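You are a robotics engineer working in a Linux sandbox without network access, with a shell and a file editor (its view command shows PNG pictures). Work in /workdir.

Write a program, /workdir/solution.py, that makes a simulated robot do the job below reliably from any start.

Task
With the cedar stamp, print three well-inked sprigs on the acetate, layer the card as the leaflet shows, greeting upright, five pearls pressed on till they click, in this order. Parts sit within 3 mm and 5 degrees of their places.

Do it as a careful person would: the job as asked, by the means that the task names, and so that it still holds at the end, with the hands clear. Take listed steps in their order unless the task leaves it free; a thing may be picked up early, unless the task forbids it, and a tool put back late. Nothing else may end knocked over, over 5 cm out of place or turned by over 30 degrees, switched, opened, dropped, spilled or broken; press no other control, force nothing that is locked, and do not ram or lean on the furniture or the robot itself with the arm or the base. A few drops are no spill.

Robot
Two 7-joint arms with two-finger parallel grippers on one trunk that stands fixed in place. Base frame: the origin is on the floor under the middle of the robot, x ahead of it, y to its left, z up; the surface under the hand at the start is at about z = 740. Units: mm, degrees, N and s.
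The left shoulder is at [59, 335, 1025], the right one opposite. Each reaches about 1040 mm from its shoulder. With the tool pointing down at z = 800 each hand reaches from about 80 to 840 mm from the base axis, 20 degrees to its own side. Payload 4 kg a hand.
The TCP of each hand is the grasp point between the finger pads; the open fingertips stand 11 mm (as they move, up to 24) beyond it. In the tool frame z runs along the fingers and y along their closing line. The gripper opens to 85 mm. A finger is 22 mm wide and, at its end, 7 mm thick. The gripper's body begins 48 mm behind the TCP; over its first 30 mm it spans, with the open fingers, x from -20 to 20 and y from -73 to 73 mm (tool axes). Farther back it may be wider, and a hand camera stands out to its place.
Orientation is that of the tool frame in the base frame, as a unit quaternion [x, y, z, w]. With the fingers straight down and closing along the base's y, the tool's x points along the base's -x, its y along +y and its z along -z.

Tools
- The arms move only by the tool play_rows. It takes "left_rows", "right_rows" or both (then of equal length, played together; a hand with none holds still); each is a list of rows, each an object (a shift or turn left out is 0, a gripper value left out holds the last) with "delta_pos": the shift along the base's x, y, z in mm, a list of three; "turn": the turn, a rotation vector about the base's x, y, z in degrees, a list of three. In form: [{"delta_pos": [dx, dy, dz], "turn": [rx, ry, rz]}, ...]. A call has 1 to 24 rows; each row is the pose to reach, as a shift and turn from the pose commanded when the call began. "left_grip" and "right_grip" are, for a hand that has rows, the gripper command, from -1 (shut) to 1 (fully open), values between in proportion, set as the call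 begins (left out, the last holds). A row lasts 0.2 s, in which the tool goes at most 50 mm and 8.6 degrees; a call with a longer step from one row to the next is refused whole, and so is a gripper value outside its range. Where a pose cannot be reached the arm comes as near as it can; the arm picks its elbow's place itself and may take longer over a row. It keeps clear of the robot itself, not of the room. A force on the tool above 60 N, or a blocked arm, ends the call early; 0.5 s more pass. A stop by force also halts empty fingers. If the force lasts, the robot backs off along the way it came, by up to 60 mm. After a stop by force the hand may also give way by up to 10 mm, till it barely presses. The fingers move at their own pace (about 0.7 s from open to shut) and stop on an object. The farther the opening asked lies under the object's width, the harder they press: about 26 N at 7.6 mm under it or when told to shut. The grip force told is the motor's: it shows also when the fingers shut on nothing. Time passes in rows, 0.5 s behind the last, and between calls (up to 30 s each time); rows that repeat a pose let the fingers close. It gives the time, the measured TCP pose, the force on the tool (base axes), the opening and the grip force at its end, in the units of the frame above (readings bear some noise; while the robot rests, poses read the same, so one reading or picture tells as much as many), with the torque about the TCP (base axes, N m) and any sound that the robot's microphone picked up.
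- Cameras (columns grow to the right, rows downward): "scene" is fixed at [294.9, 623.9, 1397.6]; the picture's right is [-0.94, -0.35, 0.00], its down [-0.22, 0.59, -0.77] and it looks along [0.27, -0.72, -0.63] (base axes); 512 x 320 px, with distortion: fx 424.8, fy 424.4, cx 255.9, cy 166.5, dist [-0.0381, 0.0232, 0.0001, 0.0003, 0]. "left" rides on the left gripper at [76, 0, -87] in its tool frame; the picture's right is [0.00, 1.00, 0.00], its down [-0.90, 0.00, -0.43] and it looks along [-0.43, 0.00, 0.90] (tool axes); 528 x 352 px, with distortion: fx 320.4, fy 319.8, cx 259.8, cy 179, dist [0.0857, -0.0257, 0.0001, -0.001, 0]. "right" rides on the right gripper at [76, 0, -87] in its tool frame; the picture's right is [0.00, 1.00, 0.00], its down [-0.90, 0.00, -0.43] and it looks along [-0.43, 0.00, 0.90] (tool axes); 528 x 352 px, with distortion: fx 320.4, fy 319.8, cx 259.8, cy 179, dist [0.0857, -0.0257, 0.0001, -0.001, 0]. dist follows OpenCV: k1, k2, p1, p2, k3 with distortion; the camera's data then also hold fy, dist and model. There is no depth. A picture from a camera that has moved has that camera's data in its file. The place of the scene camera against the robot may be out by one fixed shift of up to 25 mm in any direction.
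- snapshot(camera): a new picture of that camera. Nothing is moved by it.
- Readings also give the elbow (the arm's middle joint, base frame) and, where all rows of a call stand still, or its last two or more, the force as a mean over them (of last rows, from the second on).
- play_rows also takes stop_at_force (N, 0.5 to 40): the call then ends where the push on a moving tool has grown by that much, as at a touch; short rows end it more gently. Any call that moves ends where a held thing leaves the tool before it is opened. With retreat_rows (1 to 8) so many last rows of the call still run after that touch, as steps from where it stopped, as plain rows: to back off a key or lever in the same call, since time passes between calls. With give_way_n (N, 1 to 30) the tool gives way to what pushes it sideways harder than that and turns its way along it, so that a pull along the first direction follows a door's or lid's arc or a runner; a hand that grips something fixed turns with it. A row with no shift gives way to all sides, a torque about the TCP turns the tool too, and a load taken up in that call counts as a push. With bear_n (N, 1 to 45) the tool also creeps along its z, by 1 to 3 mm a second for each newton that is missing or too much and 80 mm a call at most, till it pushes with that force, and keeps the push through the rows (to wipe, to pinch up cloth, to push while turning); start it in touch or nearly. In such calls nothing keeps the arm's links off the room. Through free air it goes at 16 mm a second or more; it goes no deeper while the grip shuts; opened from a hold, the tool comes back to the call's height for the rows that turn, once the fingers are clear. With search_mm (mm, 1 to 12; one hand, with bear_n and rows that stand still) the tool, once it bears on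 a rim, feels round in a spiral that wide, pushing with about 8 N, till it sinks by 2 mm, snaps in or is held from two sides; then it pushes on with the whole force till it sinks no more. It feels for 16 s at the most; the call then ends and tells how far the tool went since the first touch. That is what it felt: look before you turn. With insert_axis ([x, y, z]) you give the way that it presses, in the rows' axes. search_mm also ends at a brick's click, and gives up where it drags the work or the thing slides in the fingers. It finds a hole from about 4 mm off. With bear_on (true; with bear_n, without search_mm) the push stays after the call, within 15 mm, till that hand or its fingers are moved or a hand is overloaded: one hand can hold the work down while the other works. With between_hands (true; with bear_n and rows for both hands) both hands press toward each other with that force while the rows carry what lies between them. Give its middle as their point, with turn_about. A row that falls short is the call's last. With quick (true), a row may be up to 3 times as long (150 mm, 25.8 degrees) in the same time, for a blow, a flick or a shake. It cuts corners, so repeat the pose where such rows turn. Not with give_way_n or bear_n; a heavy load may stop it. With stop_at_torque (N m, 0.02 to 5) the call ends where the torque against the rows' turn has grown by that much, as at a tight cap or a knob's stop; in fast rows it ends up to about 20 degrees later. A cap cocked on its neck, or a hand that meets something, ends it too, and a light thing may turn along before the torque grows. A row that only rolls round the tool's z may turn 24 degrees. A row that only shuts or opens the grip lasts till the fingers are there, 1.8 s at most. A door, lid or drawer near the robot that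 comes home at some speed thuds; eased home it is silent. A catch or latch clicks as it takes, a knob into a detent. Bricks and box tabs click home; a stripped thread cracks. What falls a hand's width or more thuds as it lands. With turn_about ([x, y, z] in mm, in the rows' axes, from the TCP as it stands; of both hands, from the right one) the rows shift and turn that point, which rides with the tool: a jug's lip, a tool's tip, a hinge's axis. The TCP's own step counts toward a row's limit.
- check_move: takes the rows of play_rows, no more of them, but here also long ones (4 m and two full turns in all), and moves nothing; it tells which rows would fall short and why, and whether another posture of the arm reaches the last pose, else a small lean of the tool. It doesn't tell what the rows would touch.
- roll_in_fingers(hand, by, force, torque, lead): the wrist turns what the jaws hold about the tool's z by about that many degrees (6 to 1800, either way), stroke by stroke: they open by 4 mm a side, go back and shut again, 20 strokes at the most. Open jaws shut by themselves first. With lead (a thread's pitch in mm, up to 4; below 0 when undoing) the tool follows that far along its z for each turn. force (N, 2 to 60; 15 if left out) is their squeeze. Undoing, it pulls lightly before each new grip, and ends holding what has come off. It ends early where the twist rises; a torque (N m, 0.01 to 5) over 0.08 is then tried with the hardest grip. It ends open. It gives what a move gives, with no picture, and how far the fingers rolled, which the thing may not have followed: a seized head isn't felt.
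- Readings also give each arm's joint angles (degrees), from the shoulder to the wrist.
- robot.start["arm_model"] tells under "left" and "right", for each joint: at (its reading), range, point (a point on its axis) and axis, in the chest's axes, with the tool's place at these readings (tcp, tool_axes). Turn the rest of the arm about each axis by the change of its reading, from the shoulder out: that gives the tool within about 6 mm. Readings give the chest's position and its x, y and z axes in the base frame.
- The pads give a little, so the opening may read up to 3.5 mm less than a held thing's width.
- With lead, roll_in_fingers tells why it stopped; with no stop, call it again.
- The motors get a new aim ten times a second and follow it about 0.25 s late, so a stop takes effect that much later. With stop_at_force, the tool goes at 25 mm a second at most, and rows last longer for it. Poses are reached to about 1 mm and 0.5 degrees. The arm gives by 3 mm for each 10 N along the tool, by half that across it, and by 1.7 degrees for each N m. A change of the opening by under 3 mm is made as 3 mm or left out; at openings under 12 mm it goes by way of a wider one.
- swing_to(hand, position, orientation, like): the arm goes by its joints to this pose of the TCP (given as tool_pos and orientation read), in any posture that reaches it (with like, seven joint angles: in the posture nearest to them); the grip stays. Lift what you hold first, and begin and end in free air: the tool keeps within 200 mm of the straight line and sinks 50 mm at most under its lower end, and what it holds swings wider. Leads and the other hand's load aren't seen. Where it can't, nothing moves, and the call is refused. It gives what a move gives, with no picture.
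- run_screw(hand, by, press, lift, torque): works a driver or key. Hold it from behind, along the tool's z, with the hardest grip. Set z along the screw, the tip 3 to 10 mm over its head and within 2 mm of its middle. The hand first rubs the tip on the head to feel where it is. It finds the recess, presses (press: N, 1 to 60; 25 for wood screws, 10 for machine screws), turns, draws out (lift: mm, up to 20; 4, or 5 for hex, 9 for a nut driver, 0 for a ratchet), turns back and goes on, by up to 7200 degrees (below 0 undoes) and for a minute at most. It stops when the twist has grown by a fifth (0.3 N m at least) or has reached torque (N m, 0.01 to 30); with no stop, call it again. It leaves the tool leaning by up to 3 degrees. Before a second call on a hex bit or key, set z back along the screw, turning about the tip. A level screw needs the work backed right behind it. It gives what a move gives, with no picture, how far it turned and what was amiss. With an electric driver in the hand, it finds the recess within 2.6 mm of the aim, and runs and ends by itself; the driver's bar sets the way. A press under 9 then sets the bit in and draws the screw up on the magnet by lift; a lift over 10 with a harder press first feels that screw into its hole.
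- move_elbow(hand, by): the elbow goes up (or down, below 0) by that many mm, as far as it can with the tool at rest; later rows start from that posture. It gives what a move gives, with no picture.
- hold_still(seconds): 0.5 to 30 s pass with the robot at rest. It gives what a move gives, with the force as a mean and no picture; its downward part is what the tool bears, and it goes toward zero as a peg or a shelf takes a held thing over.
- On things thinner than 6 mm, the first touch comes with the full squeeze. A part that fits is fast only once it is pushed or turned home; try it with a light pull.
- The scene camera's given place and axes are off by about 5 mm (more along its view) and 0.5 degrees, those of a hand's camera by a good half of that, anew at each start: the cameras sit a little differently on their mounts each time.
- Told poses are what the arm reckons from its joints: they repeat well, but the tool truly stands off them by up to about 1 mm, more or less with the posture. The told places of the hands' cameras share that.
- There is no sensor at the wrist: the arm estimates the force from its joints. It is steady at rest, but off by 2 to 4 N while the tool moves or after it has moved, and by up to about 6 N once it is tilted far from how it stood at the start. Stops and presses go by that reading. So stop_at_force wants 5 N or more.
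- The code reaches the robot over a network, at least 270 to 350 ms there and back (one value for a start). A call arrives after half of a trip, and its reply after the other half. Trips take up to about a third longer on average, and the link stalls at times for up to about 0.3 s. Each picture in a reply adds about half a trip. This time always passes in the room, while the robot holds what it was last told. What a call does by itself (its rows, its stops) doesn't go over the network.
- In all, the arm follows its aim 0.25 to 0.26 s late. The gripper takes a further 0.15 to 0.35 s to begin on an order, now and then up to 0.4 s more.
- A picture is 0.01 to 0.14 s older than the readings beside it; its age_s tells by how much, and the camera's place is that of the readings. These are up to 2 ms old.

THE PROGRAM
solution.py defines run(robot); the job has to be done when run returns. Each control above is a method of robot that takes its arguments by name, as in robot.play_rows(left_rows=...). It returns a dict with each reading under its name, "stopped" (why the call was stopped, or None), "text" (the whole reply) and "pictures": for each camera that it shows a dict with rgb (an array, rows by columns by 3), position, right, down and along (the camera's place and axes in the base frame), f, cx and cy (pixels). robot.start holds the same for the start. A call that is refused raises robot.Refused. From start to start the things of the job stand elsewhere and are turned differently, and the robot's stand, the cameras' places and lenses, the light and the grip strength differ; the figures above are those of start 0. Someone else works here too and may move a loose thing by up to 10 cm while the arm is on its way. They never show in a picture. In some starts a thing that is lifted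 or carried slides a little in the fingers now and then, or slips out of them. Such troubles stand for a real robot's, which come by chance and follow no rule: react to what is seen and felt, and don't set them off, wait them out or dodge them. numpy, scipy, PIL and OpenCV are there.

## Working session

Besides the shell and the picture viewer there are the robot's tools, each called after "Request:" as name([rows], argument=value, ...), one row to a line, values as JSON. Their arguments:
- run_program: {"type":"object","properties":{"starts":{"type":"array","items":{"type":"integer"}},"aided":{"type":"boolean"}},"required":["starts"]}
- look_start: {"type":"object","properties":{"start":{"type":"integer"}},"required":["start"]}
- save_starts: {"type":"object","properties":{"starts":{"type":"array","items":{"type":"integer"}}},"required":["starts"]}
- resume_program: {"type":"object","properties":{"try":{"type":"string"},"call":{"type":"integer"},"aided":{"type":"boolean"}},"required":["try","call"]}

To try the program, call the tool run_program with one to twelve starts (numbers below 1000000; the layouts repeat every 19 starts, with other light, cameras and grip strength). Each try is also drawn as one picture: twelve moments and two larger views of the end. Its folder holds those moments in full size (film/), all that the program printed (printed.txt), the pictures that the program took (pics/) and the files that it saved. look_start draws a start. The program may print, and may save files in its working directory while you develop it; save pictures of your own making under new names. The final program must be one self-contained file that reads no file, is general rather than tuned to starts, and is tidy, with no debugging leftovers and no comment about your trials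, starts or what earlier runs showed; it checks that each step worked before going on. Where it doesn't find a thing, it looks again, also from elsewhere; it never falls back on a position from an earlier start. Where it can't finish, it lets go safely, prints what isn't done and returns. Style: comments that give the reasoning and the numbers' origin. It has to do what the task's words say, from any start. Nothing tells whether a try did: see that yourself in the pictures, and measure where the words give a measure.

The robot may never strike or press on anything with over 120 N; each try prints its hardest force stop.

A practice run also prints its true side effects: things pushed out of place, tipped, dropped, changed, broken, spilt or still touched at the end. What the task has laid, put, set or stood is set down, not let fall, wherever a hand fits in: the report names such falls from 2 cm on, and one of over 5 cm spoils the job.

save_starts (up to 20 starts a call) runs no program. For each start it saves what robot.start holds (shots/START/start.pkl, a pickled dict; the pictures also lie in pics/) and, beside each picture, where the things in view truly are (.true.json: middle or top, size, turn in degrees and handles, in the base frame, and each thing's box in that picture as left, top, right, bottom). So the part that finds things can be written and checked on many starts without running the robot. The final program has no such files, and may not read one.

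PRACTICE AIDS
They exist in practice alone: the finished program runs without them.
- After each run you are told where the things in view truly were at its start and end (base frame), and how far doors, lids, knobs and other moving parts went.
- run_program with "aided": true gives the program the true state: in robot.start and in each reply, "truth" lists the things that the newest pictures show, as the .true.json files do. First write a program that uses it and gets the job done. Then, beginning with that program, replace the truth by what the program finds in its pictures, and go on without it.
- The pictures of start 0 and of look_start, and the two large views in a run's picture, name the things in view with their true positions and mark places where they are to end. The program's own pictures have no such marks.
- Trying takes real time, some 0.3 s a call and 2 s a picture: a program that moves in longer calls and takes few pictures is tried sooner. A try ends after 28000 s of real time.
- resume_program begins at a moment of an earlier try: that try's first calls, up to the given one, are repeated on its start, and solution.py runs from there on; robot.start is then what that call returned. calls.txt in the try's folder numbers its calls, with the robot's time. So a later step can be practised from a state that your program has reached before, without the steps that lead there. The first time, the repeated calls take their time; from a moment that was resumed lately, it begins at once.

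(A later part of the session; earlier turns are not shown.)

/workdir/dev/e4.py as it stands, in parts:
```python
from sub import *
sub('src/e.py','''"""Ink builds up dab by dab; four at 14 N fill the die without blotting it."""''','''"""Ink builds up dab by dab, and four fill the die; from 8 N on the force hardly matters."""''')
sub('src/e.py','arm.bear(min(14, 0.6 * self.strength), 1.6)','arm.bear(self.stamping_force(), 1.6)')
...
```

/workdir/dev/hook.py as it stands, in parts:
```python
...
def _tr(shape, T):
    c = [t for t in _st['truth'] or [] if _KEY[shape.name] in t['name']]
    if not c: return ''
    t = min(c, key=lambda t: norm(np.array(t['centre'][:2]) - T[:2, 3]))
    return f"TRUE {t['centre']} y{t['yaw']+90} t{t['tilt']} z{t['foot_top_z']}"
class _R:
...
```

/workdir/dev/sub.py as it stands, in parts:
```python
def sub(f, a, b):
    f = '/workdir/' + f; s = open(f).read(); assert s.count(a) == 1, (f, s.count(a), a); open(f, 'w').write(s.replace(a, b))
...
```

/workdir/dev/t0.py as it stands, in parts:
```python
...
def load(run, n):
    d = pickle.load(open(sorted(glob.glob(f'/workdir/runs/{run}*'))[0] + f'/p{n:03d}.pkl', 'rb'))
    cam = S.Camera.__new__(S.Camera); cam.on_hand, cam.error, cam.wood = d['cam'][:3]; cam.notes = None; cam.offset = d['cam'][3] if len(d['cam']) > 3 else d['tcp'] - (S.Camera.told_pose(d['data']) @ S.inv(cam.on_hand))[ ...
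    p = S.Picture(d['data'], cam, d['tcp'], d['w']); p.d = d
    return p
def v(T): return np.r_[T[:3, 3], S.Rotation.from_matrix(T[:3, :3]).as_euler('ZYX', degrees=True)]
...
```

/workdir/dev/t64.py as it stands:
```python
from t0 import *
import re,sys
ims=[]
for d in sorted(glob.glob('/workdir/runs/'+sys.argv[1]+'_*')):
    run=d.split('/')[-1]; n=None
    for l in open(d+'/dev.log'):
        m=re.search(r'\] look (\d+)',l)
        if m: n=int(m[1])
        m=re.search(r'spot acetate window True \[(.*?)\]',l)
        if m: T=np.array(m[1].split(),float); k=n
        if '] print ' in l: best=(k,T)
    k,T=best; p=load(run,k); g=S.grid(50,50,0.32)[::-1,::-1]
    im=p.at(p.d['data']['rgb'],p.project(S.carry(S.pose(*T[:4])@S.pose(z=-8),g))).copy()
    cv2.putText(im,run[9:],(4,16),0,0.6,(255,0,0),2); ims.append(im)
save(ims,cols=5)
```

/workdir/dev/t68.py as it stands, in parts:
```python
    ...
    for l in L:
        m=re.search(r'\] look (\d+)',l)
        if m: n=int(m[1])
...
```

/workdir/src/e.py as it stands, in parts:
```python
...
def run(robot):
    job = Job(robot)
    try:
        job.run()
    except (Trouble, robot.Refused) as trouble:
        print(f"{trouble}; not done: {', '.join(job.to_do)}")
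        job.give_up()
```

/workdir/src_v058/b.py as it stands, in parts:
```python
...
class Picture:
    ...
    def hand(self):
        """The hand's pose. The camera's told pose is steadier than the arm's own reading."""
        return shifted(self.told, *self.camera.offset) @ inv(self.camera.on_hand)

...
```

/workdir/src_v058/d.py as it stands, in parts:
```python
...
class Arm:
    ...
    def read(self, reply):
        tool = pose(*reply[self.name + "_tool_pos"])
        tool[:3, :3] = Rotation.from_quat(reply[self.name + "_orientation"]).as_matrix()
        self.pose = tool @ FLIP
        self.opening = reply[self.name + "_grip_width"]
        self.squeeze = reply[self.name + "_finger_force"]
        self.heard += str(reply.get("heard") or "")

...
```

Request:
run_program(starts=[61,114,78,79,80,81,82,83,84,85,86,87], aided=true)

```text
start 61: the program ran to its end; ended at 932 s after 499 calls; force stops 0; side effects: none; picture: runs/061_start61/film.png
truly, at the start (base frame, mm): cedar stamp middle [670.0, 165.0, 758.0], turned -90.0 degrees; framed acetate window middle [540.0, 110.0, 750.0], turned -90.0 degrees; red ribbon band middle [660.0, -290.0, 757.0], turned -90.0 degrees; green spacer band middle [738.0, -290.0, 757.0], turned -90.0 degrees; gold card frame middle [540.0, -290.0, 757.0], turned -90.0 degrees; cream greeting band middle [495.0, -90.0, 757.0], turned -90.0 degrees; white holly band middle [753.0, -55.0, 761.0], turned 86.0 degrees; large red pearl middle [740.0, 40.0, 754.0], turned -90.0 degrees; large red pearl middle [675.0, 40.0, 754.0], turned -90.0 degrees; large red pearl middle [740.0, 98.0, 754.0], turned -90.0 degrees; large red pearl middle [675.0, 98.0, 754.0], turned -90.0 degrees; large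 red pearl middle [679.0, 285.0, 748.0], turned -27.0 degrees; music paper card back middle [620.0, -90.0, 764.0], turned -90.0 degrees; card project board middle [620.0, -90.0, 755.0], turned -90.0 degrees; green ink pad middle [565.0, 290.0, 748.0], turned -90.0 degrees; card leaflet middle [908.0, -90.0, 873.0], turned -90.0 degrees
truly, at the end (base frame, mm): cedar stamp middle [670.0, 165.0, 758.0], turned -90.0 degrees; framed acetate window middle [621.0, -91.0, 760.0], turned -90.0 degrees; red ribbon band middle [574.0, -91.0, 753.0], turned -90.0 degrees; green spacer band middle [674.0, -92.0, 753.0], turned -90.0 degrees; gold card frame middle [621.0, -91.0, 767.0], turned -90.0 degrees; cream greeting band middle [565.0, -92.0, 771.0], turned -90.0 degrees; white holly band middle [677.0, -92.0, 775.0], turned 90.0 degrees; large red pearl middle [565.0, -35.0, 782.0], turned -111.0 degrees; large red pearl middle [677.0, -147.0, 782.0], turned 21.0 degrees; large red pearl middle [565.0, -147.0, 782.0], turned -75.0 degrees; large red pearl middle [677.0, -92.0, 781.0], turned 3.0 degrees; large red pearl middle [677.0, -35.0, 782.0], turned 125.0 degrees; music paper card back middle [621.0, -91.0, 764.0], turned -90.0 degrees; card project board middle [620.0, -90.0, 755.0], turned -90.0 degrees; card leaflet middle [908.0, -90.0, 873.0], turned -90.0 degrees; green ink pad middle [566.0, 291.0, 748.0], turned -91.0 degrees
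done: the sprigs
done: the green band
done: the red band
done: the acetate window
done: the gold frame
done: the holly band
done: the greeting band
done: the pearls

start 114: the program ran to its end; ended at 968 s after 484 calls; force stops 0; side effects: none; picture: runs/061_start114/film.png
truly, at the start (base frame, mm): cedar stamp middle [670.0, 165.0, 758.0], turned -90.0 degrees; framed acetate window middle [540.0, 110.0, 750.0], turned -90.0 degrees; red ribbon band middle [660.0, -290.0, 757.0], turned -90.0 degrees; green spacer band middle [738.0, -290.0, 757.0], turned -90.0 degrees; gold card frame middle [540.0, -290.0, 757.0], turned -90.0 degrees; cream greeting band middle [495.0, -90.0, 757.0], turned -90.0 degrees; white holly band middle [742.0, -90.0, 761.0], turned -90.0 degrees; large red pearl middle [740.0, 40.0, 754.0], turned -90.0 degrees; large red pearl middle [675.0, 40.0, 754.0], turned -90.0 degrees; large red pearl middle [740.0, 98.0, 754.0], turned -90.0 degrees; large red pearl middle [675.0, 98.0, 754.0], turned -90.0 degrees; large red pearl middle [720.0, 295.0, 748.0], turned 62.0 degrees; green ink pad middle [565.0, 290.0, 748.0], turned -90.0 degrees; music paper card back middle [620.0, -90.0, 764.0], turned -90.0 degrees; card project board middle [620.0, -90.0, 755.0], turned -90.0 degrees
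truly, at the end (base frame, mm): cedar stamp middle [722.0, 144.0, 758.0], turned -86.0 degrees; framed acetate window middle [621.0, -90.0, 760.0], turned -90.0 degrees; red ribbon band middle [574.0, -91.0, 753.0], turned -90.0 degrees; green spacer band middle [674.0, -91.0, 753.0], turned -90.0 degrees; gold card frame middle [621.0, -91.0, 767.0], turned -90.0 degrees; cream greeting band middle [566.0, -90.0, 771.0], turned -90.0 degrees; white holly band middle [677.0, -91.0, 775.0], turned -90.0 degrees; large red pearl middle [565.0, -35.0, 782.0], turned -105.0 degrees; large red pearl middle [677.0, -147.0, 782.0], turned 0.0 degrees; large red pearl middle [565.0, -147.0, 782.0], turned -27.0 degrees; large red pearl middle [677.0, -91.0, 781.0], turned 0.0 degrees; large red pearl middle [677.0, -35.0, 782.0], turned 137.0 degrees; music paper card back middle [621.0, -91.0, 764.0], turned -90.0 degrees; card project board middle [620.0, -90.0, 755.0], turned -90.0 degrees; green ink pad middle [569.0, 288.0, 748.0], turned -90.0 degrees; card leaflet middle [931.0, -132.0, 873.0], turned -90.0 degrees
done: the sprigs
done: the green band
done: the red band
done: the acetate window
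done: the gold frame
done: the holly band
done: the greeting band
the pearl slipped out of the fingers
done: the pearls

start 78: the program ran to its end; ended at 801 s after 423 calls; force stops 0; side effects: none; picture: runs/061_start78/film.png
truly, at the start (base frame, mm): cedar stamp middle [670.0, 315.0, 758.0], turned -90.0 degrees; framed acetate window middle [540.0, 260.0, 750.0], turned -90.0 degrees; red ribbon band middle [660.0, -140.0, 757.0], turned -90.0 degrees; green spacer band middle [738.0, -140.0, 757.0], turned -90.0 degrees; gold card frame middle [540.0, -140.0, 757.0], turned -90.0 degrees; cream greeting band middle [495.0, 60.0, 757.0], turned -90.0 degrees; white holly band middle [717.0, 84.0, 757.0], turned -86.0 degrees; large red pearl middle [740.0, 190.0, 754.0], turned -90.0 degrees; large red pearl middle [675.0, 190.0, 754.0], turned -90.0 degrees; large red pearl middle [740.0, 248.0, 754.0], turned -90.0 degrees; large red pearl middle [675.0, 248.0, 754.0], turned -90.0 degrees; large red pearl middle [740.0, 306.0, 754.0], turned -90.0 degrees; green ink pad middle [565.0, 440.0, 748.0], turned -90.0 degrees; music paper card back middle [620.0, 60.0, 764.0], turned -90.0 degrees; card project board middle [620.0, 60.0, 755.0], turned -90.0 degrees
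truly, at the end (base frame, mm): cedar stamp middle [670.0, 316.0, 758.0], turned -90.0 degrees; framed acetate window middle [621.0, 58.0, 760.0], turned -90.0 degrees; red ribbon band middle [575.0, 59.0, 753.0], turned -90.0 degrees; green spacer band middle [673.0, 59.0, 753.0], turned -90.0 degrees; gold card frame middle [622.0, 58.0, 767.0], turned -90.0 degrees; cream greeting band middle [565.0, 58.0, 771.0], turned -90.0 degrees; white holly band middle [678.0, 58.0, 775.0], turned -90.0 degrees; large red pearl middle [565.0, 115.0, 782.0], turned 0.0 degrees; large red pearl middle [677.0, 3.0, 782.0], turned 150.0 degrees; large red pearl middle [565.0, 3.0, 782.0], turned -75.0 degrees; large red pearl middle [678.0, 58.0, 781.0], turned -149.0 degrees; large red pearl middle [677.0, 115.0, 782.0], turned 61.0 degrees; music paper card back middle [621.0, 59.0, 764.0], turned -90.0 degrees; card project board middle [620.0, 60.0, 755.0], turned -90.0 degrees; green ink pad middle [557.0, 438.0, 748.0], turned -91.0 degrees; card leaflet middle [914.0, 92.0, 873.0], turned -89.0 degrees
done: the sprigs
done: the green band
done: the red band
done: the acetate window
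done: the gold frame
done: the holly band
done: the greeting band
done: the pearls

start 79: the program ran to its end; ended at 1015 s after 519 calls; force stops 0; side effects: none; picture: runs/061_start79/film.png
truly, at the start (base frame, mm): cedar stamp middle [670.0, 315.0, 758.0], turned -90.0 degrees; framed acetate window middle [540.0, 260.0, 750.0], turned -90.0 degrees; red ribbon band middle [660.0, -140.0, 757.0], turned -90.0 degrees; green spacer band middle [738.0, -140.0, 757.0], turned -90.0 degrees; gold card frame middle [540.0, -140.0, 757.0], turned -90.0 degrees; cream greeting band middle [495.0, 60.0, 757.0], turned -90.0 degrees; white holly band middle [742.0, 60.0, 761.0], turned -90.0 degrees; large red pearl middle [740.0, 190.0, 754.0], turned -90.0 degrees; large red pearl middle [675.0, 190.0, 754.0], turned -90.0 degrees; large red pearl middle [740.0, 248.0, 754.0], turned -90.0 degrees; large red pearl middle [675.0, 248.0, 754.0], turned -90.0 degrees; large red pearl middle [740.0, 306.0, 754.0], turned -90.0 degrees; green ink pad middle [565.0, 440.0, 748.0], turned -90.0 degrees; music paper card back middle [620.0, 60.0, 764.0], turned -90.0 degrees; card project board middle [620.0, 60.0, 755.0], turned -90.0 degrees
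truly, at the end (base frame, mm): cedar stamp middle [670.0, 315.0, 758.0], turned -90.0 degrees; framed acetate window middle [621.0, 59.0, 760.0], turned -90.0 degrees; red ribbon band middle [576.0, 59.0, 753.0], turned -90.0 degrees; green spacer band middle [674.0, 59.0, 753.0], turned -90.0 degrees; gold card frame middle [621.0, 58.0, 767.0], turned -90.0 degrees; cream greeting band middle [566.0, 59.0, 771.0], turned -90.0 degrees; white holly band middle [678.0, 58.0, 775.0], turned -90.0 degrees; large red pearl middle [566.0, 115.0, 782.0], turned 0.0 degrees; large red pearl middle [677.0, 3.0, 782.0], turned -15.0 degrees; large red pearl middle [565.0, 3.0, 782.0], turned 0.0 degrees; large red pearl middle [678.0, 58.0, 781.0], turned -150.0 degrees; large red pearl middle [678.0, 115.0, 782.0], turned 29.0 degrees; music paper card back middle [621.0, 59.0, 764.0], turned -90.0 degrees; card project board middle [620.0, 60.0, 755.0], turned -90.0 degrees; green ink pad middle [561.0, 441.0, 748.0], turned -92.0 degrees; card leaflet middle [915.0, 90.0, 873.0], turned -90.0 degrees
done: the sprigs
done: the green band
done: the red band
done: the acetate window
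done: the gold frame
done: the holly band
done: the greeting band
the pearl slipped out of the fingers
done: the pearls

start 80: the program ran to its end; ended at 804 s after 431 calls; force stops 0; side effects: none; picture: runs/061_start80/film.png
truly, at the start (base frame, mm): cedar stamp middle [670.0, 165.0, 758.0], turned -90.0 degrees; framed acetate window middle [540.0, 110.0, 750.0], turned -90.0 degrees; red ribbon band middle [660.0, -290.0, 757.0], turned -90.0 degrees; green spacer band middle [738.0, -290.0, 757.0], turned -90.0 degrees; gold card frame middle [540.0, -290.0, 757.0], turned -90.0 degrees; cream greeting band middle [495.0, -90.0, 757.0], turned -90.0 degrees; white holly band middle [753.0, -55.0, 761.0], turned 86.0 degrees; large red pearl middle [740.0, 40.0, 754.0], turned -90.0 degrees; large red pearl middle [675.0, 40.0, 754.0], turned -90.0 degrees; large red pearl middle [740.0, 98.0, 754.0], turned -90.0 degrees; large red pearl middle [675.0, 98.0, 754.0], turned -90.0 degrees; large red pearl middle [679.0, 285.0, 748.0], turned -27.0 degrees; green ink pad middle [565.0, 290.0, 748.0], turned -90.0 degrees; music paper card back middle [620.0, -90.0, 764.0], turned -90.0 degrees; card project board middle [620.0, -90.0, 755.0], turned -90.0 degrees
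truly, at the end (base frame, mm): cedar stamp middle [671.0, 166.0, 758.0], turned -90.0 degrees; framed acetate window middle [621.0, -91.0, 760.0], turned -90.0 degrees; red ribbon band middle [575.0, -91.0, 753.0], turned -90.0 degrees; green spacer band middle [674.0, -91.0, 753.0], turned -90.0 degrees; gold card frame middle [621.0, -90.0, 767.0], turned -90.0 degrees; cream greeting band middle [566.0, -90.0, 771.0], turned -90.0 degrees; white holly band middle [678.0, -91.0, 775.0], turned 90.0 degrees; large red pearl middle [565.0, -35.0, 782.0], turned -110.0 degrees; large red pearl middle [677.0, -147.0, 782.0], turned 0.0 degrees; large red pearl middle [565.0, -147.0, 782.0], turned -45.0 degrees; large red pearl middle [678.0, -91.0, 781.0], turned 0.0 degrees; large red pearl middle [677.0, -35.0, 782.0], turned 124.0 degrees; music paper card back middle [621.0, -91.0, 764.0], turned -90.0 degrees; card project board middle [620.0, -90.0, 755.0], turned -90.0 degrees; card leaflet middle [908.0, -90.0, 873.0], turned -90.0 degrees; green ink pad middle [562.0, 290.0, 748.0], turned -91.0 degrees
done: the sprigs
done: the green band
done: the red band
done: the acetate window
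done: the gold frame
done: the holly band
done: the greeting band
done: the pearls

start 81: the program ran to its end; ended at 939 s after 509 calls; force stops 0; side effects: none; picture: runs/061_start81/film.png
truly, at the start (base frame, mm): cedar stamp middle [670.0, 315.0, 758.0], turned -90.0 degrees; framed acetate window middle [540.0, 260.0, 750.0], turned -90.0 degrees; red ribbon band middle [660.0, -140.0, 757.0], turned -90.0 degrees; green spacer band middle [738.0, -140.0, 757.0], turned -90.0 degrees; gold card frame middle [540.0, -140.0, 757.0], turned -90.0 degrees; cream greeting band middle [495.0, 60.0, 757.0], turned -90.0 degrees; white holly band middle [742.0, 60.0, 761.0], turned -90.0 degrees; large red pearl middle [740.0, 190.0, 754.0], turned -90.0 degrees; large red pearl middle [675.0, 190.0, 754.0], turned -90.0 degrees; large red pearl middle [740.0, 248.0, 754.0], turned -90.0 degrees; large red pearl middle [675.0, 248.0, 754.0], turned -90.0 degrees; large red pearl middle [740.0, 306.0, 754.0], turned -90.0 degrees; green ink pad middle [565.0, 440.0, 748.0], turned -90.0 degrees; music paper card back middle [620.0, 60.0, 764.0], turned -90.0 degrees; card project board middle [620.0, 60.0, 755.0], turned -90.0 degrees; red napkin middle [564.0, -395.0, 757.0], its own corners [[630.0, -298.0, 745.0], [587.0, -364.0, 740.0], [487.0, -490.0, 741.0], [609.0, -383.0, 778.0]], 28% lying open
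truly, at the end (base frame, mm): cedar stamp middle [647.0, 334.0, 758.0], turned -92.0 degrees; framed acetate window middle [621.0, 59.0, 760.0], turned -90.0 degrees; red ribbon band middle [575.0, 60.0, 753.0], turned -90.0 degrees; green spacer band middle [674.0, 59.0, 753.0], turned -90.0 degrees; gold card frame middle [621.0, 60.0, 767.0], turned -90.0 degrees; cream greeting band middle [565.0, 59.0, 771.0], turned -90.0 degrees; white holly band middle [677.0, 59.0, 775.0], turned -90.0 degrees; large red pearl middle [565.0, 116.0, 782.0], turned 0.0 degrees; large red pearl middle [677.0, 4.0, 782.0], turned -91.0 degrees; large red pearl middle [565.0, 4.0, 782.0], turned -75.0 degrees; large red pearl middle [677.0, 59.0, 781.0], turned -149.0 degrees; large red pearl middle [677.0, 116.0, 782.0], turned 106.0 degrees; music paper card back middle [621.0, 60.0, 764.0], turned -90.0 degrees; card project board middle [620.0, 60.0, 755.0], turned -90.0 degrees; green ink pad middle [560.0, 441.0, 748.0], turned -91.0 degrees; card leaflet middle [923.0, 112.0, 873.0], turned -89.0 degrees
done: the sprigs
done: the green band
the red band slipped out of the fingers
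done: the red band
done: the acetate window
done: the gold frame
done: the holly band
done: the greeting band
done: the pearls

start 82: the program ran to its end; ended at 850 s after 445 calls; force stops 0; side effects: none; picture: runs/061_start82/film.png
truly, at the start (base frame, mm): cedar stamp middle [670.0, 265.0, 758.0], turned -90.0 degrees; framed acetate window middle [540.0, 210.0, 750.0], turned -90.0 degrees; red ribbon band middle [660.0, -190.0, 757.0], turned -90.0 degrees; green spacer band middle [738.0, -190.0, 757.0], turned -90.0 degrees; gold card frame middle [540.0, -190.0, 757.0], turned -90.0 degrees; cream greeting band middle [495.0, 10.0, 757.0], turned -90.0 degrees; white holly band middle [742.0, 10.0, 761.0], turned -90.0 degrees; large red pearl middle [740.0, 140.0, 754.0], turned -90.0 degrees; large red pearl middle [675.0, 140.0, 754.0], turned -90.0 degrees; large red pearl middle [740.0, 198.0, 754.0], turned -90.0 degrees; large red pearl middle [675.0, 198.0, 754.0], turned -90.0 degrees; large red pearl middle [740.0, 256.0, 754.0], turned -90.0 degrees; green ink pad middle [565.0, 390.0, 748.0], turned -90.0 degrees; music paper card back middle [620.0, 10.0, 764.0], turned -90.0 degrees; card project board middle [620.0, 10.0, 755.0], turned -90.0 degrees; red napkin middle [564.0, -445.0, 757.0], its own corners [[629.0, -348.0, 745.0], [587.0, -414.0, 740.0], [487.0, -540.0, 741.0], [609.0, -433.0, 778.0]], 28% lying open
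truly, at the end (base frame, mm): cedar stamp middle [671.0, 266.0, 758.0], turned -90.0 degrees; framed acetate window middle [621.0, 9.0, 760.0], turned -90.0 degrees; red ribbon band middle [575.0, 9.0, 753.0], turned -90.0 degrees; green spacer band middle [674.0, 9.0, 753.0], turned -90.0 degrees; gold card frame middle [621.0, 9.0, 767.0], turned -90.0 degrees; cream greeting band middle [566.0, 9.0, 771.0], turned -90.0 degrees; white holly band middle [678.0, 9.0, 775.0], turned -90.0 degrees; large red pearl middle [566.0, 65.0, 782.0], turned -119.0 degrees; large red pearl middle [677.0, -47.0, 782.0], turned -15.0 degrees; large red pearl middle [565.0, -47.0, 782.0], turned 90.0 degrees; large red pearl middle [678.0, 9.0, 781.0], turned -1.0 degrees; large red pearl middle [678.0, 65.0, 782.0], turned 29.0 degrees; music paper card back middle [621.0, 9.0, 764.0], turned -90.0 degrees; card project board middle [620.0, 10.0, 755.0], turned -90.0 degrees; green ink pad middle [561.0, 389.0, 748.0], turned -91.0 degrees; card leaflet middle [924.0, -6.0, 873.0], turned -91.0 degrees
done: the sprigs
done: the green band
done: the red band
done: the acetate window
done: the gold frame
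done: the holly band
done: the greeting band
done: the pearls

start 83: the program ran to its end; ended at 795 s after 433 calls; force stops 0; side effects: none; picture: runs/061_start83/film.png
truly, at the start (base frame, mm): cedar stamp middle [670.0, 165.0, 758.0], turned -90.0 degrees; framed acetate window middle [540.0, 110.0, 750.0], turned -90.0 degrees; red ribbon band middle [660.0, -290.0, 757.0], turned -90.0 degrees; green spacer band middle [738.0, -290.0, 757.0], turned -90.0 degrees; gold card frame middle [540.0, -290.0, 757.0], turned -90.0 degrees; cream greeting band middle [495.0, -90.0, 757.0], turned -90.0 degrees; white holly band middle [742.0, -90.0, 761.0], turned -90.0 degrees; large red pearl middle [740.0, 40.0, 754.0], turned -90.0 degrees; large red pearl middle [675.0, 40.0, 754.0], turned -90.0 degrees; large red pearl middle [740.0, 98.0, 754.0], turned -90.0 degrees; large red pearl middle [675.0, 98.0, 754.0], turned -90.0 degrees; large red pearl middle [740.0, 156.0, 754.0], turned -90.0 degrees; music paper card back middle [620.0, -90.0, 764.0], turned -90.0 degrees; card project board middle [620.0, -90.0, 755.0], turned -90.0 degrees; green ink pad middle [565.0, 290.0, 748.0], turned -90.0 degrees; card leaflet middle [921.0, -16.0, 873.0], turned -91.0 degrees
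truly, at the end (base frame, mm): framed acetate window middle [621.0, -90.0, 760.0], turned -90.0 degrees; red ribbon band middle [575.0, -91.0, 753.0], turned -90.0 degrees; green spacer band middle [674.0, -90.0, 753.0], turned -90.0 degrees; gold card frame middle [620.0, -90.0, 767.0], turned -90.0 degrees; cream greeting band middle [566.0, -90.0, 771.0], turned -90.0 degrees; white holly band middle [678.0, -91.0, 775.0], turned -90.0 degrees; large red pearl middle [565.0, -35.0, 782.0], turned -105.0 degrees; large red pearl middle [677.0, -146.0, 782.0], turned 15.0 degrees; large red pearl middle [565.0, -147.0, 782.0], turned -45.0 degrees; large red pearl middle [678.0, -91.0, 781.0], turned 0.0 degrees; large red pearl middle [677.0, -34.0, 782.0], turned -105.0 degrees; music paper card back middle [621.0, -91.0, 764.0], turned -90.0 degrees; card project board middle [620.0, -90.0, 755.0], turned -90.0 degrees; card leaflet middle [921.0, -16.0, 873.0], turned -91.0 degrees
done: the sprigs
done: the green band
done: the red band
done: the acetate window
done: the gold frame
done: the holly band
done: the greeting band
done: the pearls

start 84: the program ran to its end; ended at 825 s after 459 calls; force stops 0; side effects: none; picture: runs/061_start84/film.png
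truly, at the start (base frame, mm): cedar stamp middle [670.0, 265.0, 758.0], turned -90.0 degrees; framed acetate window middle [540.0, 210.0, 750.0], turned -90.0 degrees; red ribbon band middle [660.0, -190.0, 757.0], turned -90.0 degrees; green spacer band middle [738.0, -190.0, 757.0], turned -90.0 degrees; gold card frame middle [540.0, -190.0, 757.0], turned -90.0 degrees; cream greeting band middle [495.0, 10.0, 757.0], turned -90.0 degrees; white holly band middle [742.0, 10.0, 761.0], turned -90.0 degrees; large red pearl middle [740.0, 140.0, 754.0], turned -90.0 degrees; large red pearl middle [675.0, 140.0, 754.0], turned -90.0 degrees; large red pearl middle [740.0, 198.0, 754.0], turned -90.0 degrees; large red pearl middle [675.0, 198.0, 754.0], turned -90.0 degrees; large red pearl middle [693.0, 395.0, 748.0], turned 14.0 degrees; green ink pad middle [565.0, 390.0, 748.0], turned -90.0 degrees; music paper card back middle [620.0, 10.0, 764.0], turned -90.0 degrees; card project board middle [620.0, 10.0, 755.0], turned -90.0 degrees; red napkin middle [564.0, -445.0, 757.0], its own corners [[629.0, -348.0, 745.0], [587.0, -414.0, 740.0], [487.0, -540.0, 741.0], [609.0, -433.0, 778.0]], 28% lying open
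truly, at the end (base frame, mm): cedar stamp middle [670.0, 265.0, 758.0], turned -90.0 degrees; framed acetate window middle [621.0, 9.0, 760.0], turned -90.0 degrees; red ribbon band middle [575.0, 10.0, 753.0], turned -90.0 degrees; green spacer band middle [673.0, 10.0, 753.0], turned -90.0 degrees; gold card frame middle [621.0, 9.0, 767.0], turned -90.0 degrees; cream greeting band middle [566.0, 9.0, 771.0], turned -90.0 degrees; white holly band middle [677.0, 9.0, 775.0], turned -90.0 degrees; large red pearl middle [565.0, 65.0, 782.0], turned -116.0 degrees; large red pearl middle [677.0, 9.0, 781.0], turned -120.0 degrees; large red pearl middle [565.0, -47.0, 782.0], turned 105.0 degrees; large red pearl middle [677.0, -47.0, 782.0], turned 119.0 degrees; large red pearl middle [677.0, 65.0, 782.0], turned 134.0 degrees; music paper card back middle [621.0, 9.0, 764.0], turned -90.0 degrees; card project board middle [620.0, 10.0, 755.0], turned -90.0 degrees; green ink pad middle [564.0, 390.0, 748.0], turned -90.0 degrees; card leaflet middle [912.0, -37.0, 873.0], turned -90.0 degrees
done: the sprigs
done: the green band
done: the red band
done: the acetate window
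done: the gold frame
done: the holly band
done: the greeting band
done: the pearls

start 85: the program ran to its end; ended at 925 s after 479 calls; force stops 0; side effects: none; picture: runs/061_start85/film.png
truly, at the start (base frame, mm): cedar stamp middle [670.0, 165.0, 758.0], turned -90.0 degrees; framed acetate window middle [540.0, 110.0, 750.0], turned -90.0 degrees; red ribbon band middle [660.0, -290.0, 757.0], turned -90.0 degrees; green spacer band middle [738.0, -290.0, 757.0], turned -90.0 degrees; gold card frame middle [540.0, -290.0, 757.0], turned -90.0 degrees; cream greeting band middle [495.0, -90.0, 757.0], turned -90.0 degrees; white holly band middle [742.0, -90.0, 761.0], turned -90.0 degrees; large red pearl middle [740.0, 40.0, 754.0], turned -90.0 degrees; large red pearl middle [675.0, 40.0, 754.0], turned -90.0 degrees; large red pearl middle [665.0, 290.0, 748.0], turned 66.0 degrees; large red pearl middle [675.0, 98.0, 754.0], turned -90.0 degrees; large red pearl middle [740.0, 156.0, 754.0], turned -90.0 degrees; music paper card back middle [620.0, -90.0, 764.0], turned -90.0 degrees; card project board middle [620.0, -90.0, 755.0], turned -90.0 degrees; green ink pad middle [565.0, 290.0, 748.0], turned -90.0 degrees; card leaflet middle [916.0, -109.0, 873.0], turned -90.0 degrees
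truly, at the end (base frame, mm): cedar stamp middle [671.0, 164.0, 758.0], turned -89.0 degrees; framed acetate window middle [621.0, -92.0, 760.0], turned -90.0 degrees; red ribbon band middle [575.0, -91.0, 753.0], turned -90.0 degrees; green spacer band middle [674.0, -92.0, 753.0], turned -90.0 degrees; gold card frame middle [620.0, -92.0, 767.0], turned -90.0 degrees; cream greeting band middle [566.0, -92.0, 771.0], turned -90.0 degrees; white holly band middle [678.0, -92.0, 775.0], turned -90.0 degrees; large red pearl middle [565.0, -35.0, 782.0], turned -107.0 degrees; large red pearl middle [677.0, -147.0, 782.0], turned 16.0 degrees; large red pearl middle [677.0, -35.0, 782.0], turned -144.0 degrees; large red pearl middle [678.0, -92.0, 781.0], turned 0.0 degrees; large red pearl middle [565.0, -147.0, 782.0], turned -45.0 degrees; music paper card back middle [621.0, -91.0, 764.0], turned -90.0 degrees; card project board middle [621.0, -90.0, 755.0], turned -90.0 degrees; green ink pad middle [562.0, 290.0, 748.0], turned -92.0 degrees; card leaflet middle [916.0, -109.0, 873.0], turned -90.0 degrees
the stamp slipped out of the fingers
done: the sprigs
done: the green band
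done: the red band
done: the acetate window
the gold frame slipped out of the fingers
done: the gold frame
done: the holly band
done: the greeting band
done: the pearls

start 86: the program ran to its end; ended at 824 s after 453 calls; force stops 0; side effects: none; picture: runs/061_start86/film.png
truly, at the start (base frame, mm): cedar stamp middle [670.0, 215.0, 758.0], turned -90.0 degrees; framed acetate window middle [540.0, 160.0, 750.0], turned -90.0 degrees; red ribbon band middle [660.0, -240.0, 757.0], turned -90.0 degrees; green spacer band middle [738.0, -240.0, 757.0], turned -90.0 degrees; gold card frame middle [540.0, -240.0, 757.0], turned -90.0 degrees; cream greeting band middle [495.0, -40.0, 757.0], turned -90.0 degrees; white holly band middle [742.0, -40.0, 761.0], turned -90.0 degrees; large red pearl middle [740.0, 90.0, 754.0], turned -90.0 degrees; large red pearl middle [675.0, 90.0, 754.0], turned -90.0 degrees; large red pearl middle [740.0, 148.0, 754.0], turned -90.0 degrees; large red pearl middle [675.0, 148.0, 754.0], turned -90.0 degrees; large red pearl middle [740.0, 206.0, 754.0], turned -90.0 degrees; music paper card back middle [620.0, -40.0, 764.0], turned -90.0 degrees; card project board middle [620.0, -40.0, 755.0], turned -90.0 degrees; green ink pad middle [565.0, 340.0, 748.0], turned -90.0 degrees
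truly, at the end (base frame, mm): cedar stamp middle [670.0, 215.0, 758.0], turned -90.0 degrees; framed acetate window middle [621.0, -42.0, 760.0], turned -90.0 degrees; red ribbon band middle [574.0, -41.0, 753.0], turned -90.0 degrees; green spacer band middle [674.0, -42.0, 753.0], turned -90.0 degrees; gold card frame middle [621.0, -41.0, 767.0], turned -90.0 degrees; cream greeting band middle [565.0, -40.0, 771.0], turned -90.0 degrees; white holly band middle [677.0, -41.0, 775.0], turned -90.0 degrees; large red pearl middle [565.0, 15.0, 782.0], turned -120.0 degrees; large red pearl middle [677.0, -97.0, 782.0], turned -16.0 degrees; large red pearl middle [565.0, -97.0, 782.0], turned -30.0 degrees; large red pearl middle [677.0, -41.0, 781.0], turned 60.0 degrees; large red pearl middle [677.0, 15.0, 782.0], turned -75.0 degrees; music paper card back middle [621.0, -41.0, 764.0], turned -90.0 degrees; card project board middle [620.0, -40.0, 755.0], turned -90.0 degrees; green ink pad middle [560.0, 342.0, 748.0], turned -91.0 degrees; card leaflet middle [925.0, -135.0, 873.0], turned -88.0 degrees
done: the sprigs
done: the green band
done: the red band
the acetate window slipped out of the fingers
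done: the acetate window
done: the gold frame
done: the holly band
done: the greeting band
done: the pearls

start 87: the program ran to its end; ended at 875 s after 460 calls; force stops 0; side effects: none; picture: runs/061_start87/film.png
truly, at the start (base frame, mm): cedar stamp middle [670.0, 265.0, 758.0], turned -90.0 degrees; framed acetate window middle [540.0, 210.0, 750.0], turned -90.0 degrees; red ribbon band middle [660.0, -190.0, 757.0], turned -90.0 degrees; green spacer band middle [738.0, -190.0, 757.0], turned -90.0 degrees; gold card frame middle [540.0, -190.0, 757.0], turned -90.0 degrees; cream greeting band middle [495.0, 10.0, 757.0], turned -90.0 degrees; white holly band middle [742.0, 10.0, 761.0], turned -90.0 degrees; large red pearl middle [740.0, 140.0, 754.0], turned -90.0 degrees; large red pearl middle [675.0, 140.0, 754.0], turned -90.0 degrees; large red pearl middle [740.0, 198.0, 754.0], turned -90.0 degrees; large red pearl middle [675.0, 198.0, 754.0], turned -90.0 degrees; large red pearl middle [740.0, 256.0, 754.0], turned -90.0 degrees; green ink pad middle [565.0, 390.0, 748.0], turned -90.0 degrees; music paper card back middle [620.0, 10.0, 764.0], turned -90.0 degrees; card project board middle [620.0, 10.0, 755.0], turned -90.0 degrees
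truly, at the end (base frame, mm): cedar stamp middle [700.0, 272.0, 758.0], turned -93.0 degrees; framed acetate window middle [621.0, 10.0, 760.0], turned -91.0 degrees; red ribbon band middle [574.0, 10.0, 753.0], turned -91.0 degrees; green spacer band middle [673.0, 9.0, 753.0], turned -90.0 degrees; gold card frame middle [620.0, 9.0, 767.0], turned -91.0 degrees; cream greeting band middle [565.0, 11.0, 771.0], turned -91.0 degrees; white holly band middle [677.0, 8.0, 775.0], turned -91.0 degrees; large red pearl middle [565.0, 66.0, 782.0], turned -121.0 degrees; large red pearl middle [676.0, -47.0, 782.0], turned 44.0 degrees; large red pearl middle [564.0, -46.0, 782.0], turned 104.0 degrees; large red pearl middle [677.0, 8.0, 781.0], turned -2.0 degrees; large red pearl middle [677.0, 65.0, 782.0], turned 104.0 degrees; music paper card back middle [621.0, 9.0, 764.0], turned -91.0 degrees; card project board middle [620.0, 10.0, 755.0], turned -90.0 degrees; green ink pad middle [567.0, 391.0, 748.0], turned -90.0 degrees; card leaflet middle [914.0, 71.0, 873.0], turned -89.0 degrees
done: the sprigs
done: the green band
done: the red band
done: the acetate window
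done: the gold frame
done: the holly band
done: the greeting band
done: the pearls
```

```bash
cd /workdir/dev; grep -H -E '=> False|SEARCHED|is_seated.*False|print False' ../runs/061*/dev.log | cut -c9-110; python t65.py 061 | tail -9; grep -h '\] print ' ../runs/061*/dev.log | sed 's/.*\[//; s/\]//' | awk '{m=$1; for(i=2;i<=4;i++) if($i>m) m=$i; printf "%s ", m}'; python t64.py 061
```

```text
061_start114/dev.log:[46 t117] search SEARCHED stamp
061_start114/dev.log:[413 t786] search SEARCHED pearl
061_start114/dev.log:[443 t878] search SEARCHED pearl
061_start61/dev.log:[150 t295] press_sprig => False
061_start79/dev.log:[116 t243] press_sprig => False
061_start79/dev.log:[391 t727] search SEARCHED pearl
061_start79/dev.log:[408 t769] search SEARCHED pearl
061_start81/dev.log:[45 t116] search SEARCHED stamp
061_start81/dev.log:[159 t302] press_sprig => False
061_start81/dev.log:[274 t512] search SEARCHED red band
061_start82/dev.log:[39 t108] search SEARCHED greeting band
061_start84/dev.log:[40 t99] search SEARCHED greeting band
061_start85/dev.log:[47 t120] learn_label => False
061_start85/dev.log:[179 t347] search SEARCHED stamp
061_start85/dev.log:[300 t570] search SEARCHED gold frame
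061_start86/dev.log:[42 t112] search SEARCHED greeting band
061_start86/dev.log:[238 t449] search SEARCHED acetate window
061_start87/dev.log:[40 t101] search SEARCHED greeting band
061_start87/dev.log:[136 t266] ink => False
061_start87 [131 t259]   [  0.96   0.66  31.3    0.12  -0.09 -12.99 754.25]
32
mean [  0.88   0.59  33.16   0.08   0.02 -11.33 754.16]
std [0.38 0.4  7.11 0.47 0.37 1.13 0.38]
[[  0.12  -0.39  22.39  -0.8   -0.67 -13.72 753.25]
 [  0.22  -0.17  22.71  -0.71  -0.61 -13.7  753.37]
 [  0.88   0.64  31.8    0.15   0.   -11.01 754.17]
 [  1.48   1.19  43.45   0.82   0.57 -10.05 754.73]
 [  1.57   1.29  43.64   0.85   0.7   -9.91 754.91]]
-6.22 -4.32 -7.37 -8.03 -5.53 -5.94 -6.44 -5.46 -7.27 -5.78 -5.94 -4.53 -5.37 -5.61 -6.69 -6.78 -5.13 -6.11 -5.96 -5.98 -7.23 -5.43 -5.33 -6.48 -6.26 -5.71 -6.73 -6.66 -5.51 -7.4 -6.53 -5.06 -7.47 -5.48 -5.6 -5.89 
```

View /workdir/pics/o.png

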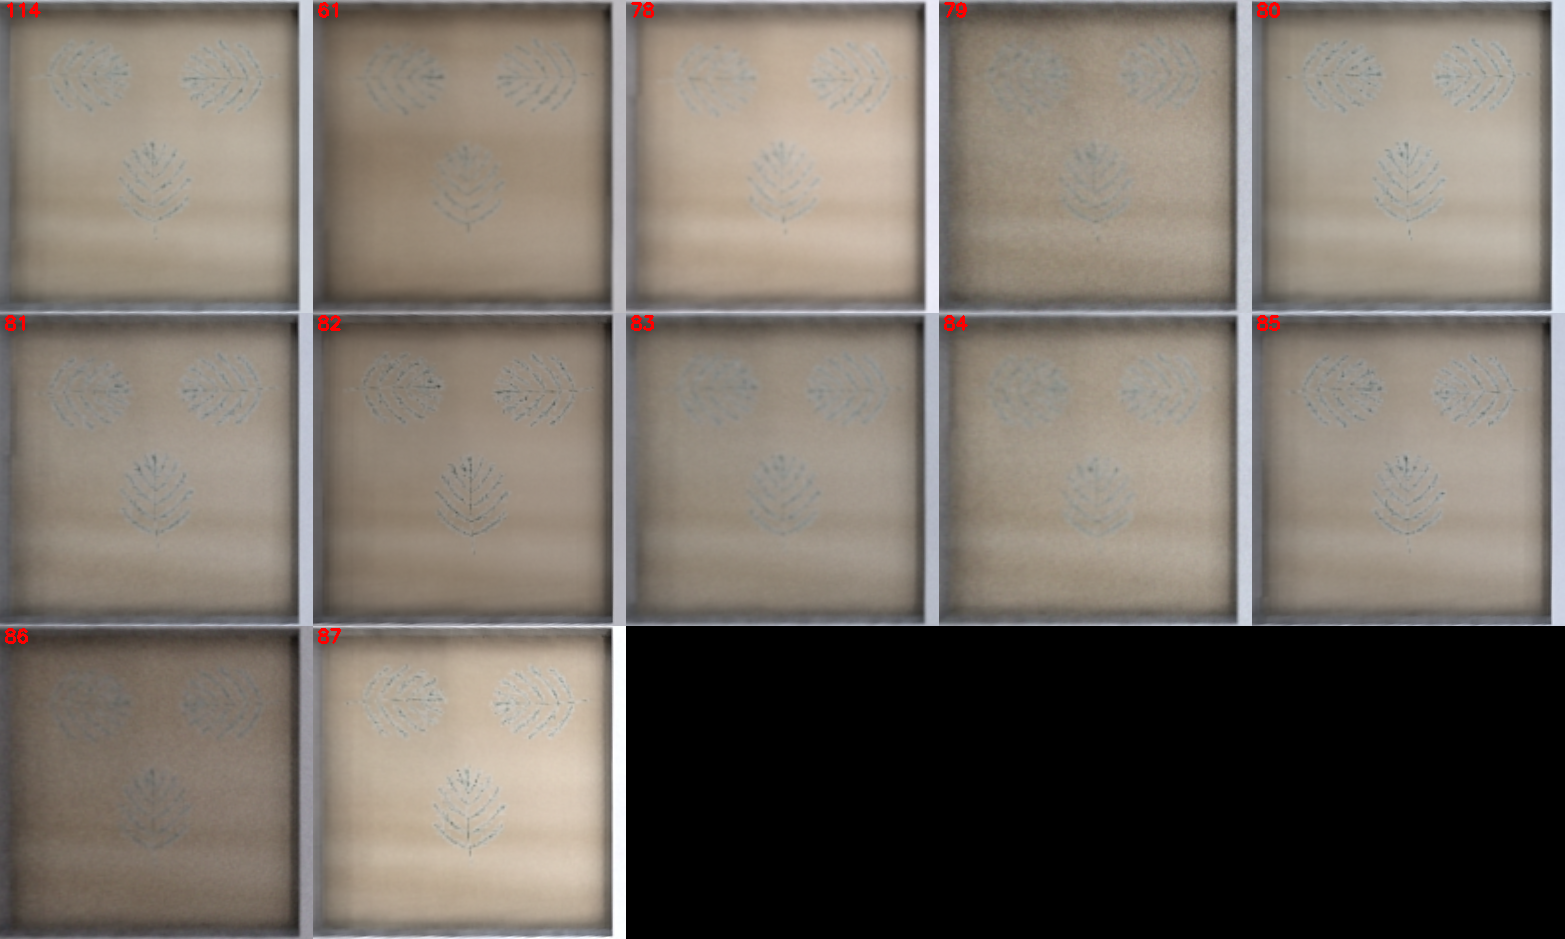

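```bash
cd /workdir/runs; for s in 61 79 81 87; do echo == $s; grep -E 'measure_hold stamp|press_sprig|ink =>|pick stamp' 061_start$s/dev.log | grep -B4 -m1 '=> False' | cut -c1-105; done; echo; grep -B7 -A3 'learn_label => False' 061_start85/dev.log | cut -c1-190; cd ../dev; python - <<'E'
from t0 import *
import re
L=open('/workdir/runs/061_start85/dev.log').read()
n=int(re.findall(r'look (\d+)',L[:L.index('learn_label => False')])[-1]); p=load('061_start85',n)
print([ (t['centre'],t['tilt'],t['foot_top_z']) for t in p.d['truth'] if 'stamp' in t['name']], v(p.hand@p.d['hold']))
E
```

```text
== 61
[124 t251] measure_hold stamp True [   0.36    0.27  -13.23 -179.12   -0.34   -0.8 ] m1.00 s1.00 n121 at 
[126 t253] measure_hold stamp True [   0.22    0.26  -13.05 -179.13   -0.41   -0.92] m1.00 s1.00 n122 at 
[146 t289] ink => True
[150 t295] measure_hold stamp True [  -0.12    0.32  -16.08 -179.08    0.06   -0.83] m1.00 s1.00 n123 at 
[150 t295] press_sprig => False
== 79
[89 t197] measure_hold stamp True [  -0.4    -0.15  -10.27 -179.34   -0.67    0.05] m1.00 s1.00 n128 at [
[92 t201] measure_hold stamp True [  -0.33   -0.15  -10.38 -179.44   -0.57   -0.02] m1.00 s1.00 n129 at [
[112 t237] ink => True
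[116 t243] measure_hold stamp True [  -0.72   -0.15  -14.58 -179.35   -0.16    0.02] m1.00 s1.00 n130 at 
[116 t243] press_sprig => False
== 81
[131 t257] measure_hold stamp True [  -0.35    0.22  -14.02 -178.88   -0.38   -0.04] m1.00 s1.00 n89 at [
[135 t262] measure_hold stamp True [  -0.23    0.22  -14.17 -178.91   -0.29   -0.05] m1.00 s1.00 n90 at [
[155 t297] ink => True
[159 t302] measure_hold stamp True [  -0.46    0.22  -15.7  -178.95   -0.24   -0.13] m1.00 s1.00 n91 at [
[159 t302] press_sprig => False
== 87
[127 t248] measure_hold stamp True [  -0.61    0.05  -12.72 -179.56   -0.35   -0.33] m1.00 s1.00 n123 at 
[129 t250] measure_hold stamp True [  -0.4     0.04  -12.99 -179.53   -0.14   -0.24] m1.00 s1.00 n124 at 
[133 t262] press_sprig => True
[136 t266] measure_hold stamp True [  -0.58    0.07  -15.25 -179.45   -0.19   -0.02] m1.00 s1.00 n125 at 
[136 t266] ink => False

[43 t112] look_closer stamp True [670.11 164.94 769.88 -89.03   0.     0.  ] m1.00 s1.00 TRUE [670.0, 165.0, 758.0] y0.0 t0 z[746.0, 770.0]
[44 t116]   . l 13 {'stop_at_force': 6} [669.7, 164.9, 782.0] F [-0.7, 0.5, -0.5] w 47.6 0.0 J7 76.3 
[45 t118]   . l 1 {'left_grip': -1.0} [670.1, 165.1, 782.5] F [-1.4, 0.3, 1.8] w 36.4 43.0 J7 76.4 
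[45 t118] close_on => True
[46 t120]   . l 3  [669.3, 165.1, 794.6] F [-0.7, 0.0, -1.2] w 36.0 25.6 J7 76.2 
[46 t120] pick stamp left cost 0.0 open 48.0 hold [ -0.07   0.05 -12.62 179.51   0.41  -0.24] sq 25.6 goal [670.71 164.91 769.89 -88.95  -0.     0.  ]
[47 t120] look 15 left
[47 t120] learn_label => False
[48 t122]   . l 1  [669.8, 165.0, 807.5] F [-1.1, -0.2, -0.2] w 36.0 43.0 J7 76.1 
[49 t123]   . l 1  [670.0, 165.0, 808.8] F [-1.2, -0.2, -0.8] w 36.0 42.8 J7 76.1 
[50 t124]   . l 1  [670.4, 165.5, 797.3] F [-1.5, 0.5, -0.8] w 36.0 42.7 J7 76.2 
[([669.0, 165.0, 762.0], 2, [749.0, 775.0])] [669.14 164.97 781.47 -89.03   0.21  -0.01]
```

```bash
cd /workdir/dev; cat > e5.py <<'E'
from sub import *
sub('src/e.py','''    except (Trouble, robot.Refused) as trouble:
        print(f"{trouble}; not''','''    except Exception as trouble:  # whatever the cause, the hands must let go safely
        print(f"{trouble}; not''')
E
python e5.py; cd ..; ./build.sh; awk 'length>120' solution.py; python dev/unused.py; rm -rf src_v062; cp -r src src_v062; grep -n -i -E 'start [0-9]|trial|run [0-9]|debug|truth|open\(|pickle|imwrite' solution.py; sed -n '/# ---- printing/,/# ---- layers/p' solution.py | tail -42; tail -9 solution.py
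```

```text
1751 solution.py
outline {'eye'}
undefined set()
            return np.inf
        picture.hide(carry(picture.hand @ arm.hold, corners(21, 19, 0, -STAMP.thick)))
        thing.known = self.spot(thing, picture, 0.3)
        return max(gap(expected, thing.frame)) if thing.known else np.inf

    def stamping_force(self):
        """Firm, but short of the 0.6 of their squeeze at which the stamp begins to slide in the fingers."""
        return min(15, 0.53 * self.strength)

    def ink(self, arm, pad):
        """Ink builds up dab by dab, and four fill the die; from 8 N on the force hardly matters."""
        top = FELT + STAMP.thick
        turns = [pose(z=top, yaw=yaw) for yaw in (0, 90, 180, 270)]
        place = min(turns, key=lambda place: arm.strain(pad.frame @ place @ inv(arm.hold))
                    + abs(arm.coordinates(pad.frame @ place @ inv(arm.hold))[5] - arm.coordinates(arm.pose)[5]) / 180)
        contact = self.aim_stamp(arm, pad, place)
        if contact is None:
            return False
        for along in (-9, -3, 3, 9):
            dab = shifted(contact, *(along * pad.frame[:3, 1]))
            arm.move(shifted(dab, z=5))
            if arm.lower(shifted(dab, z=-9)) or arm.pose[2, 3] - dab[2, 3] > 4:
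                pad.known = False
                return False
            arm.bear(self.stamping_force(), 1.6)
            arm.rise(10, 7)
        return True

    def press_sprig(self, arm, window, place):
        """One print: straight down, a steady press of some seconds, and straight up."""
        contact = self.aim_stamp(arm, window, place)
        if contact is None:
            return False
        arm.settle(shifted(contact, z=6), tolerance=0.6)
        if arm.lower(shifted(contact, z=-9)) or arm.pose[2, 3] - contact[2, 3] > 3.5:  # not on the film
            window.known = False
            return False
        arm.bear(self.stamping_force(), 4.8)
        arm.rise(22, 4)
        return True

    # ---- layers


def run(robot):
    job = Job(robot)
    try:
        job.run()
    except Exception as trouble:  # whatever the cause, the hands must let go safely
        print(f"{trouble}; not done: {', '.join(job.to_do)}")
        job.give_up()
```

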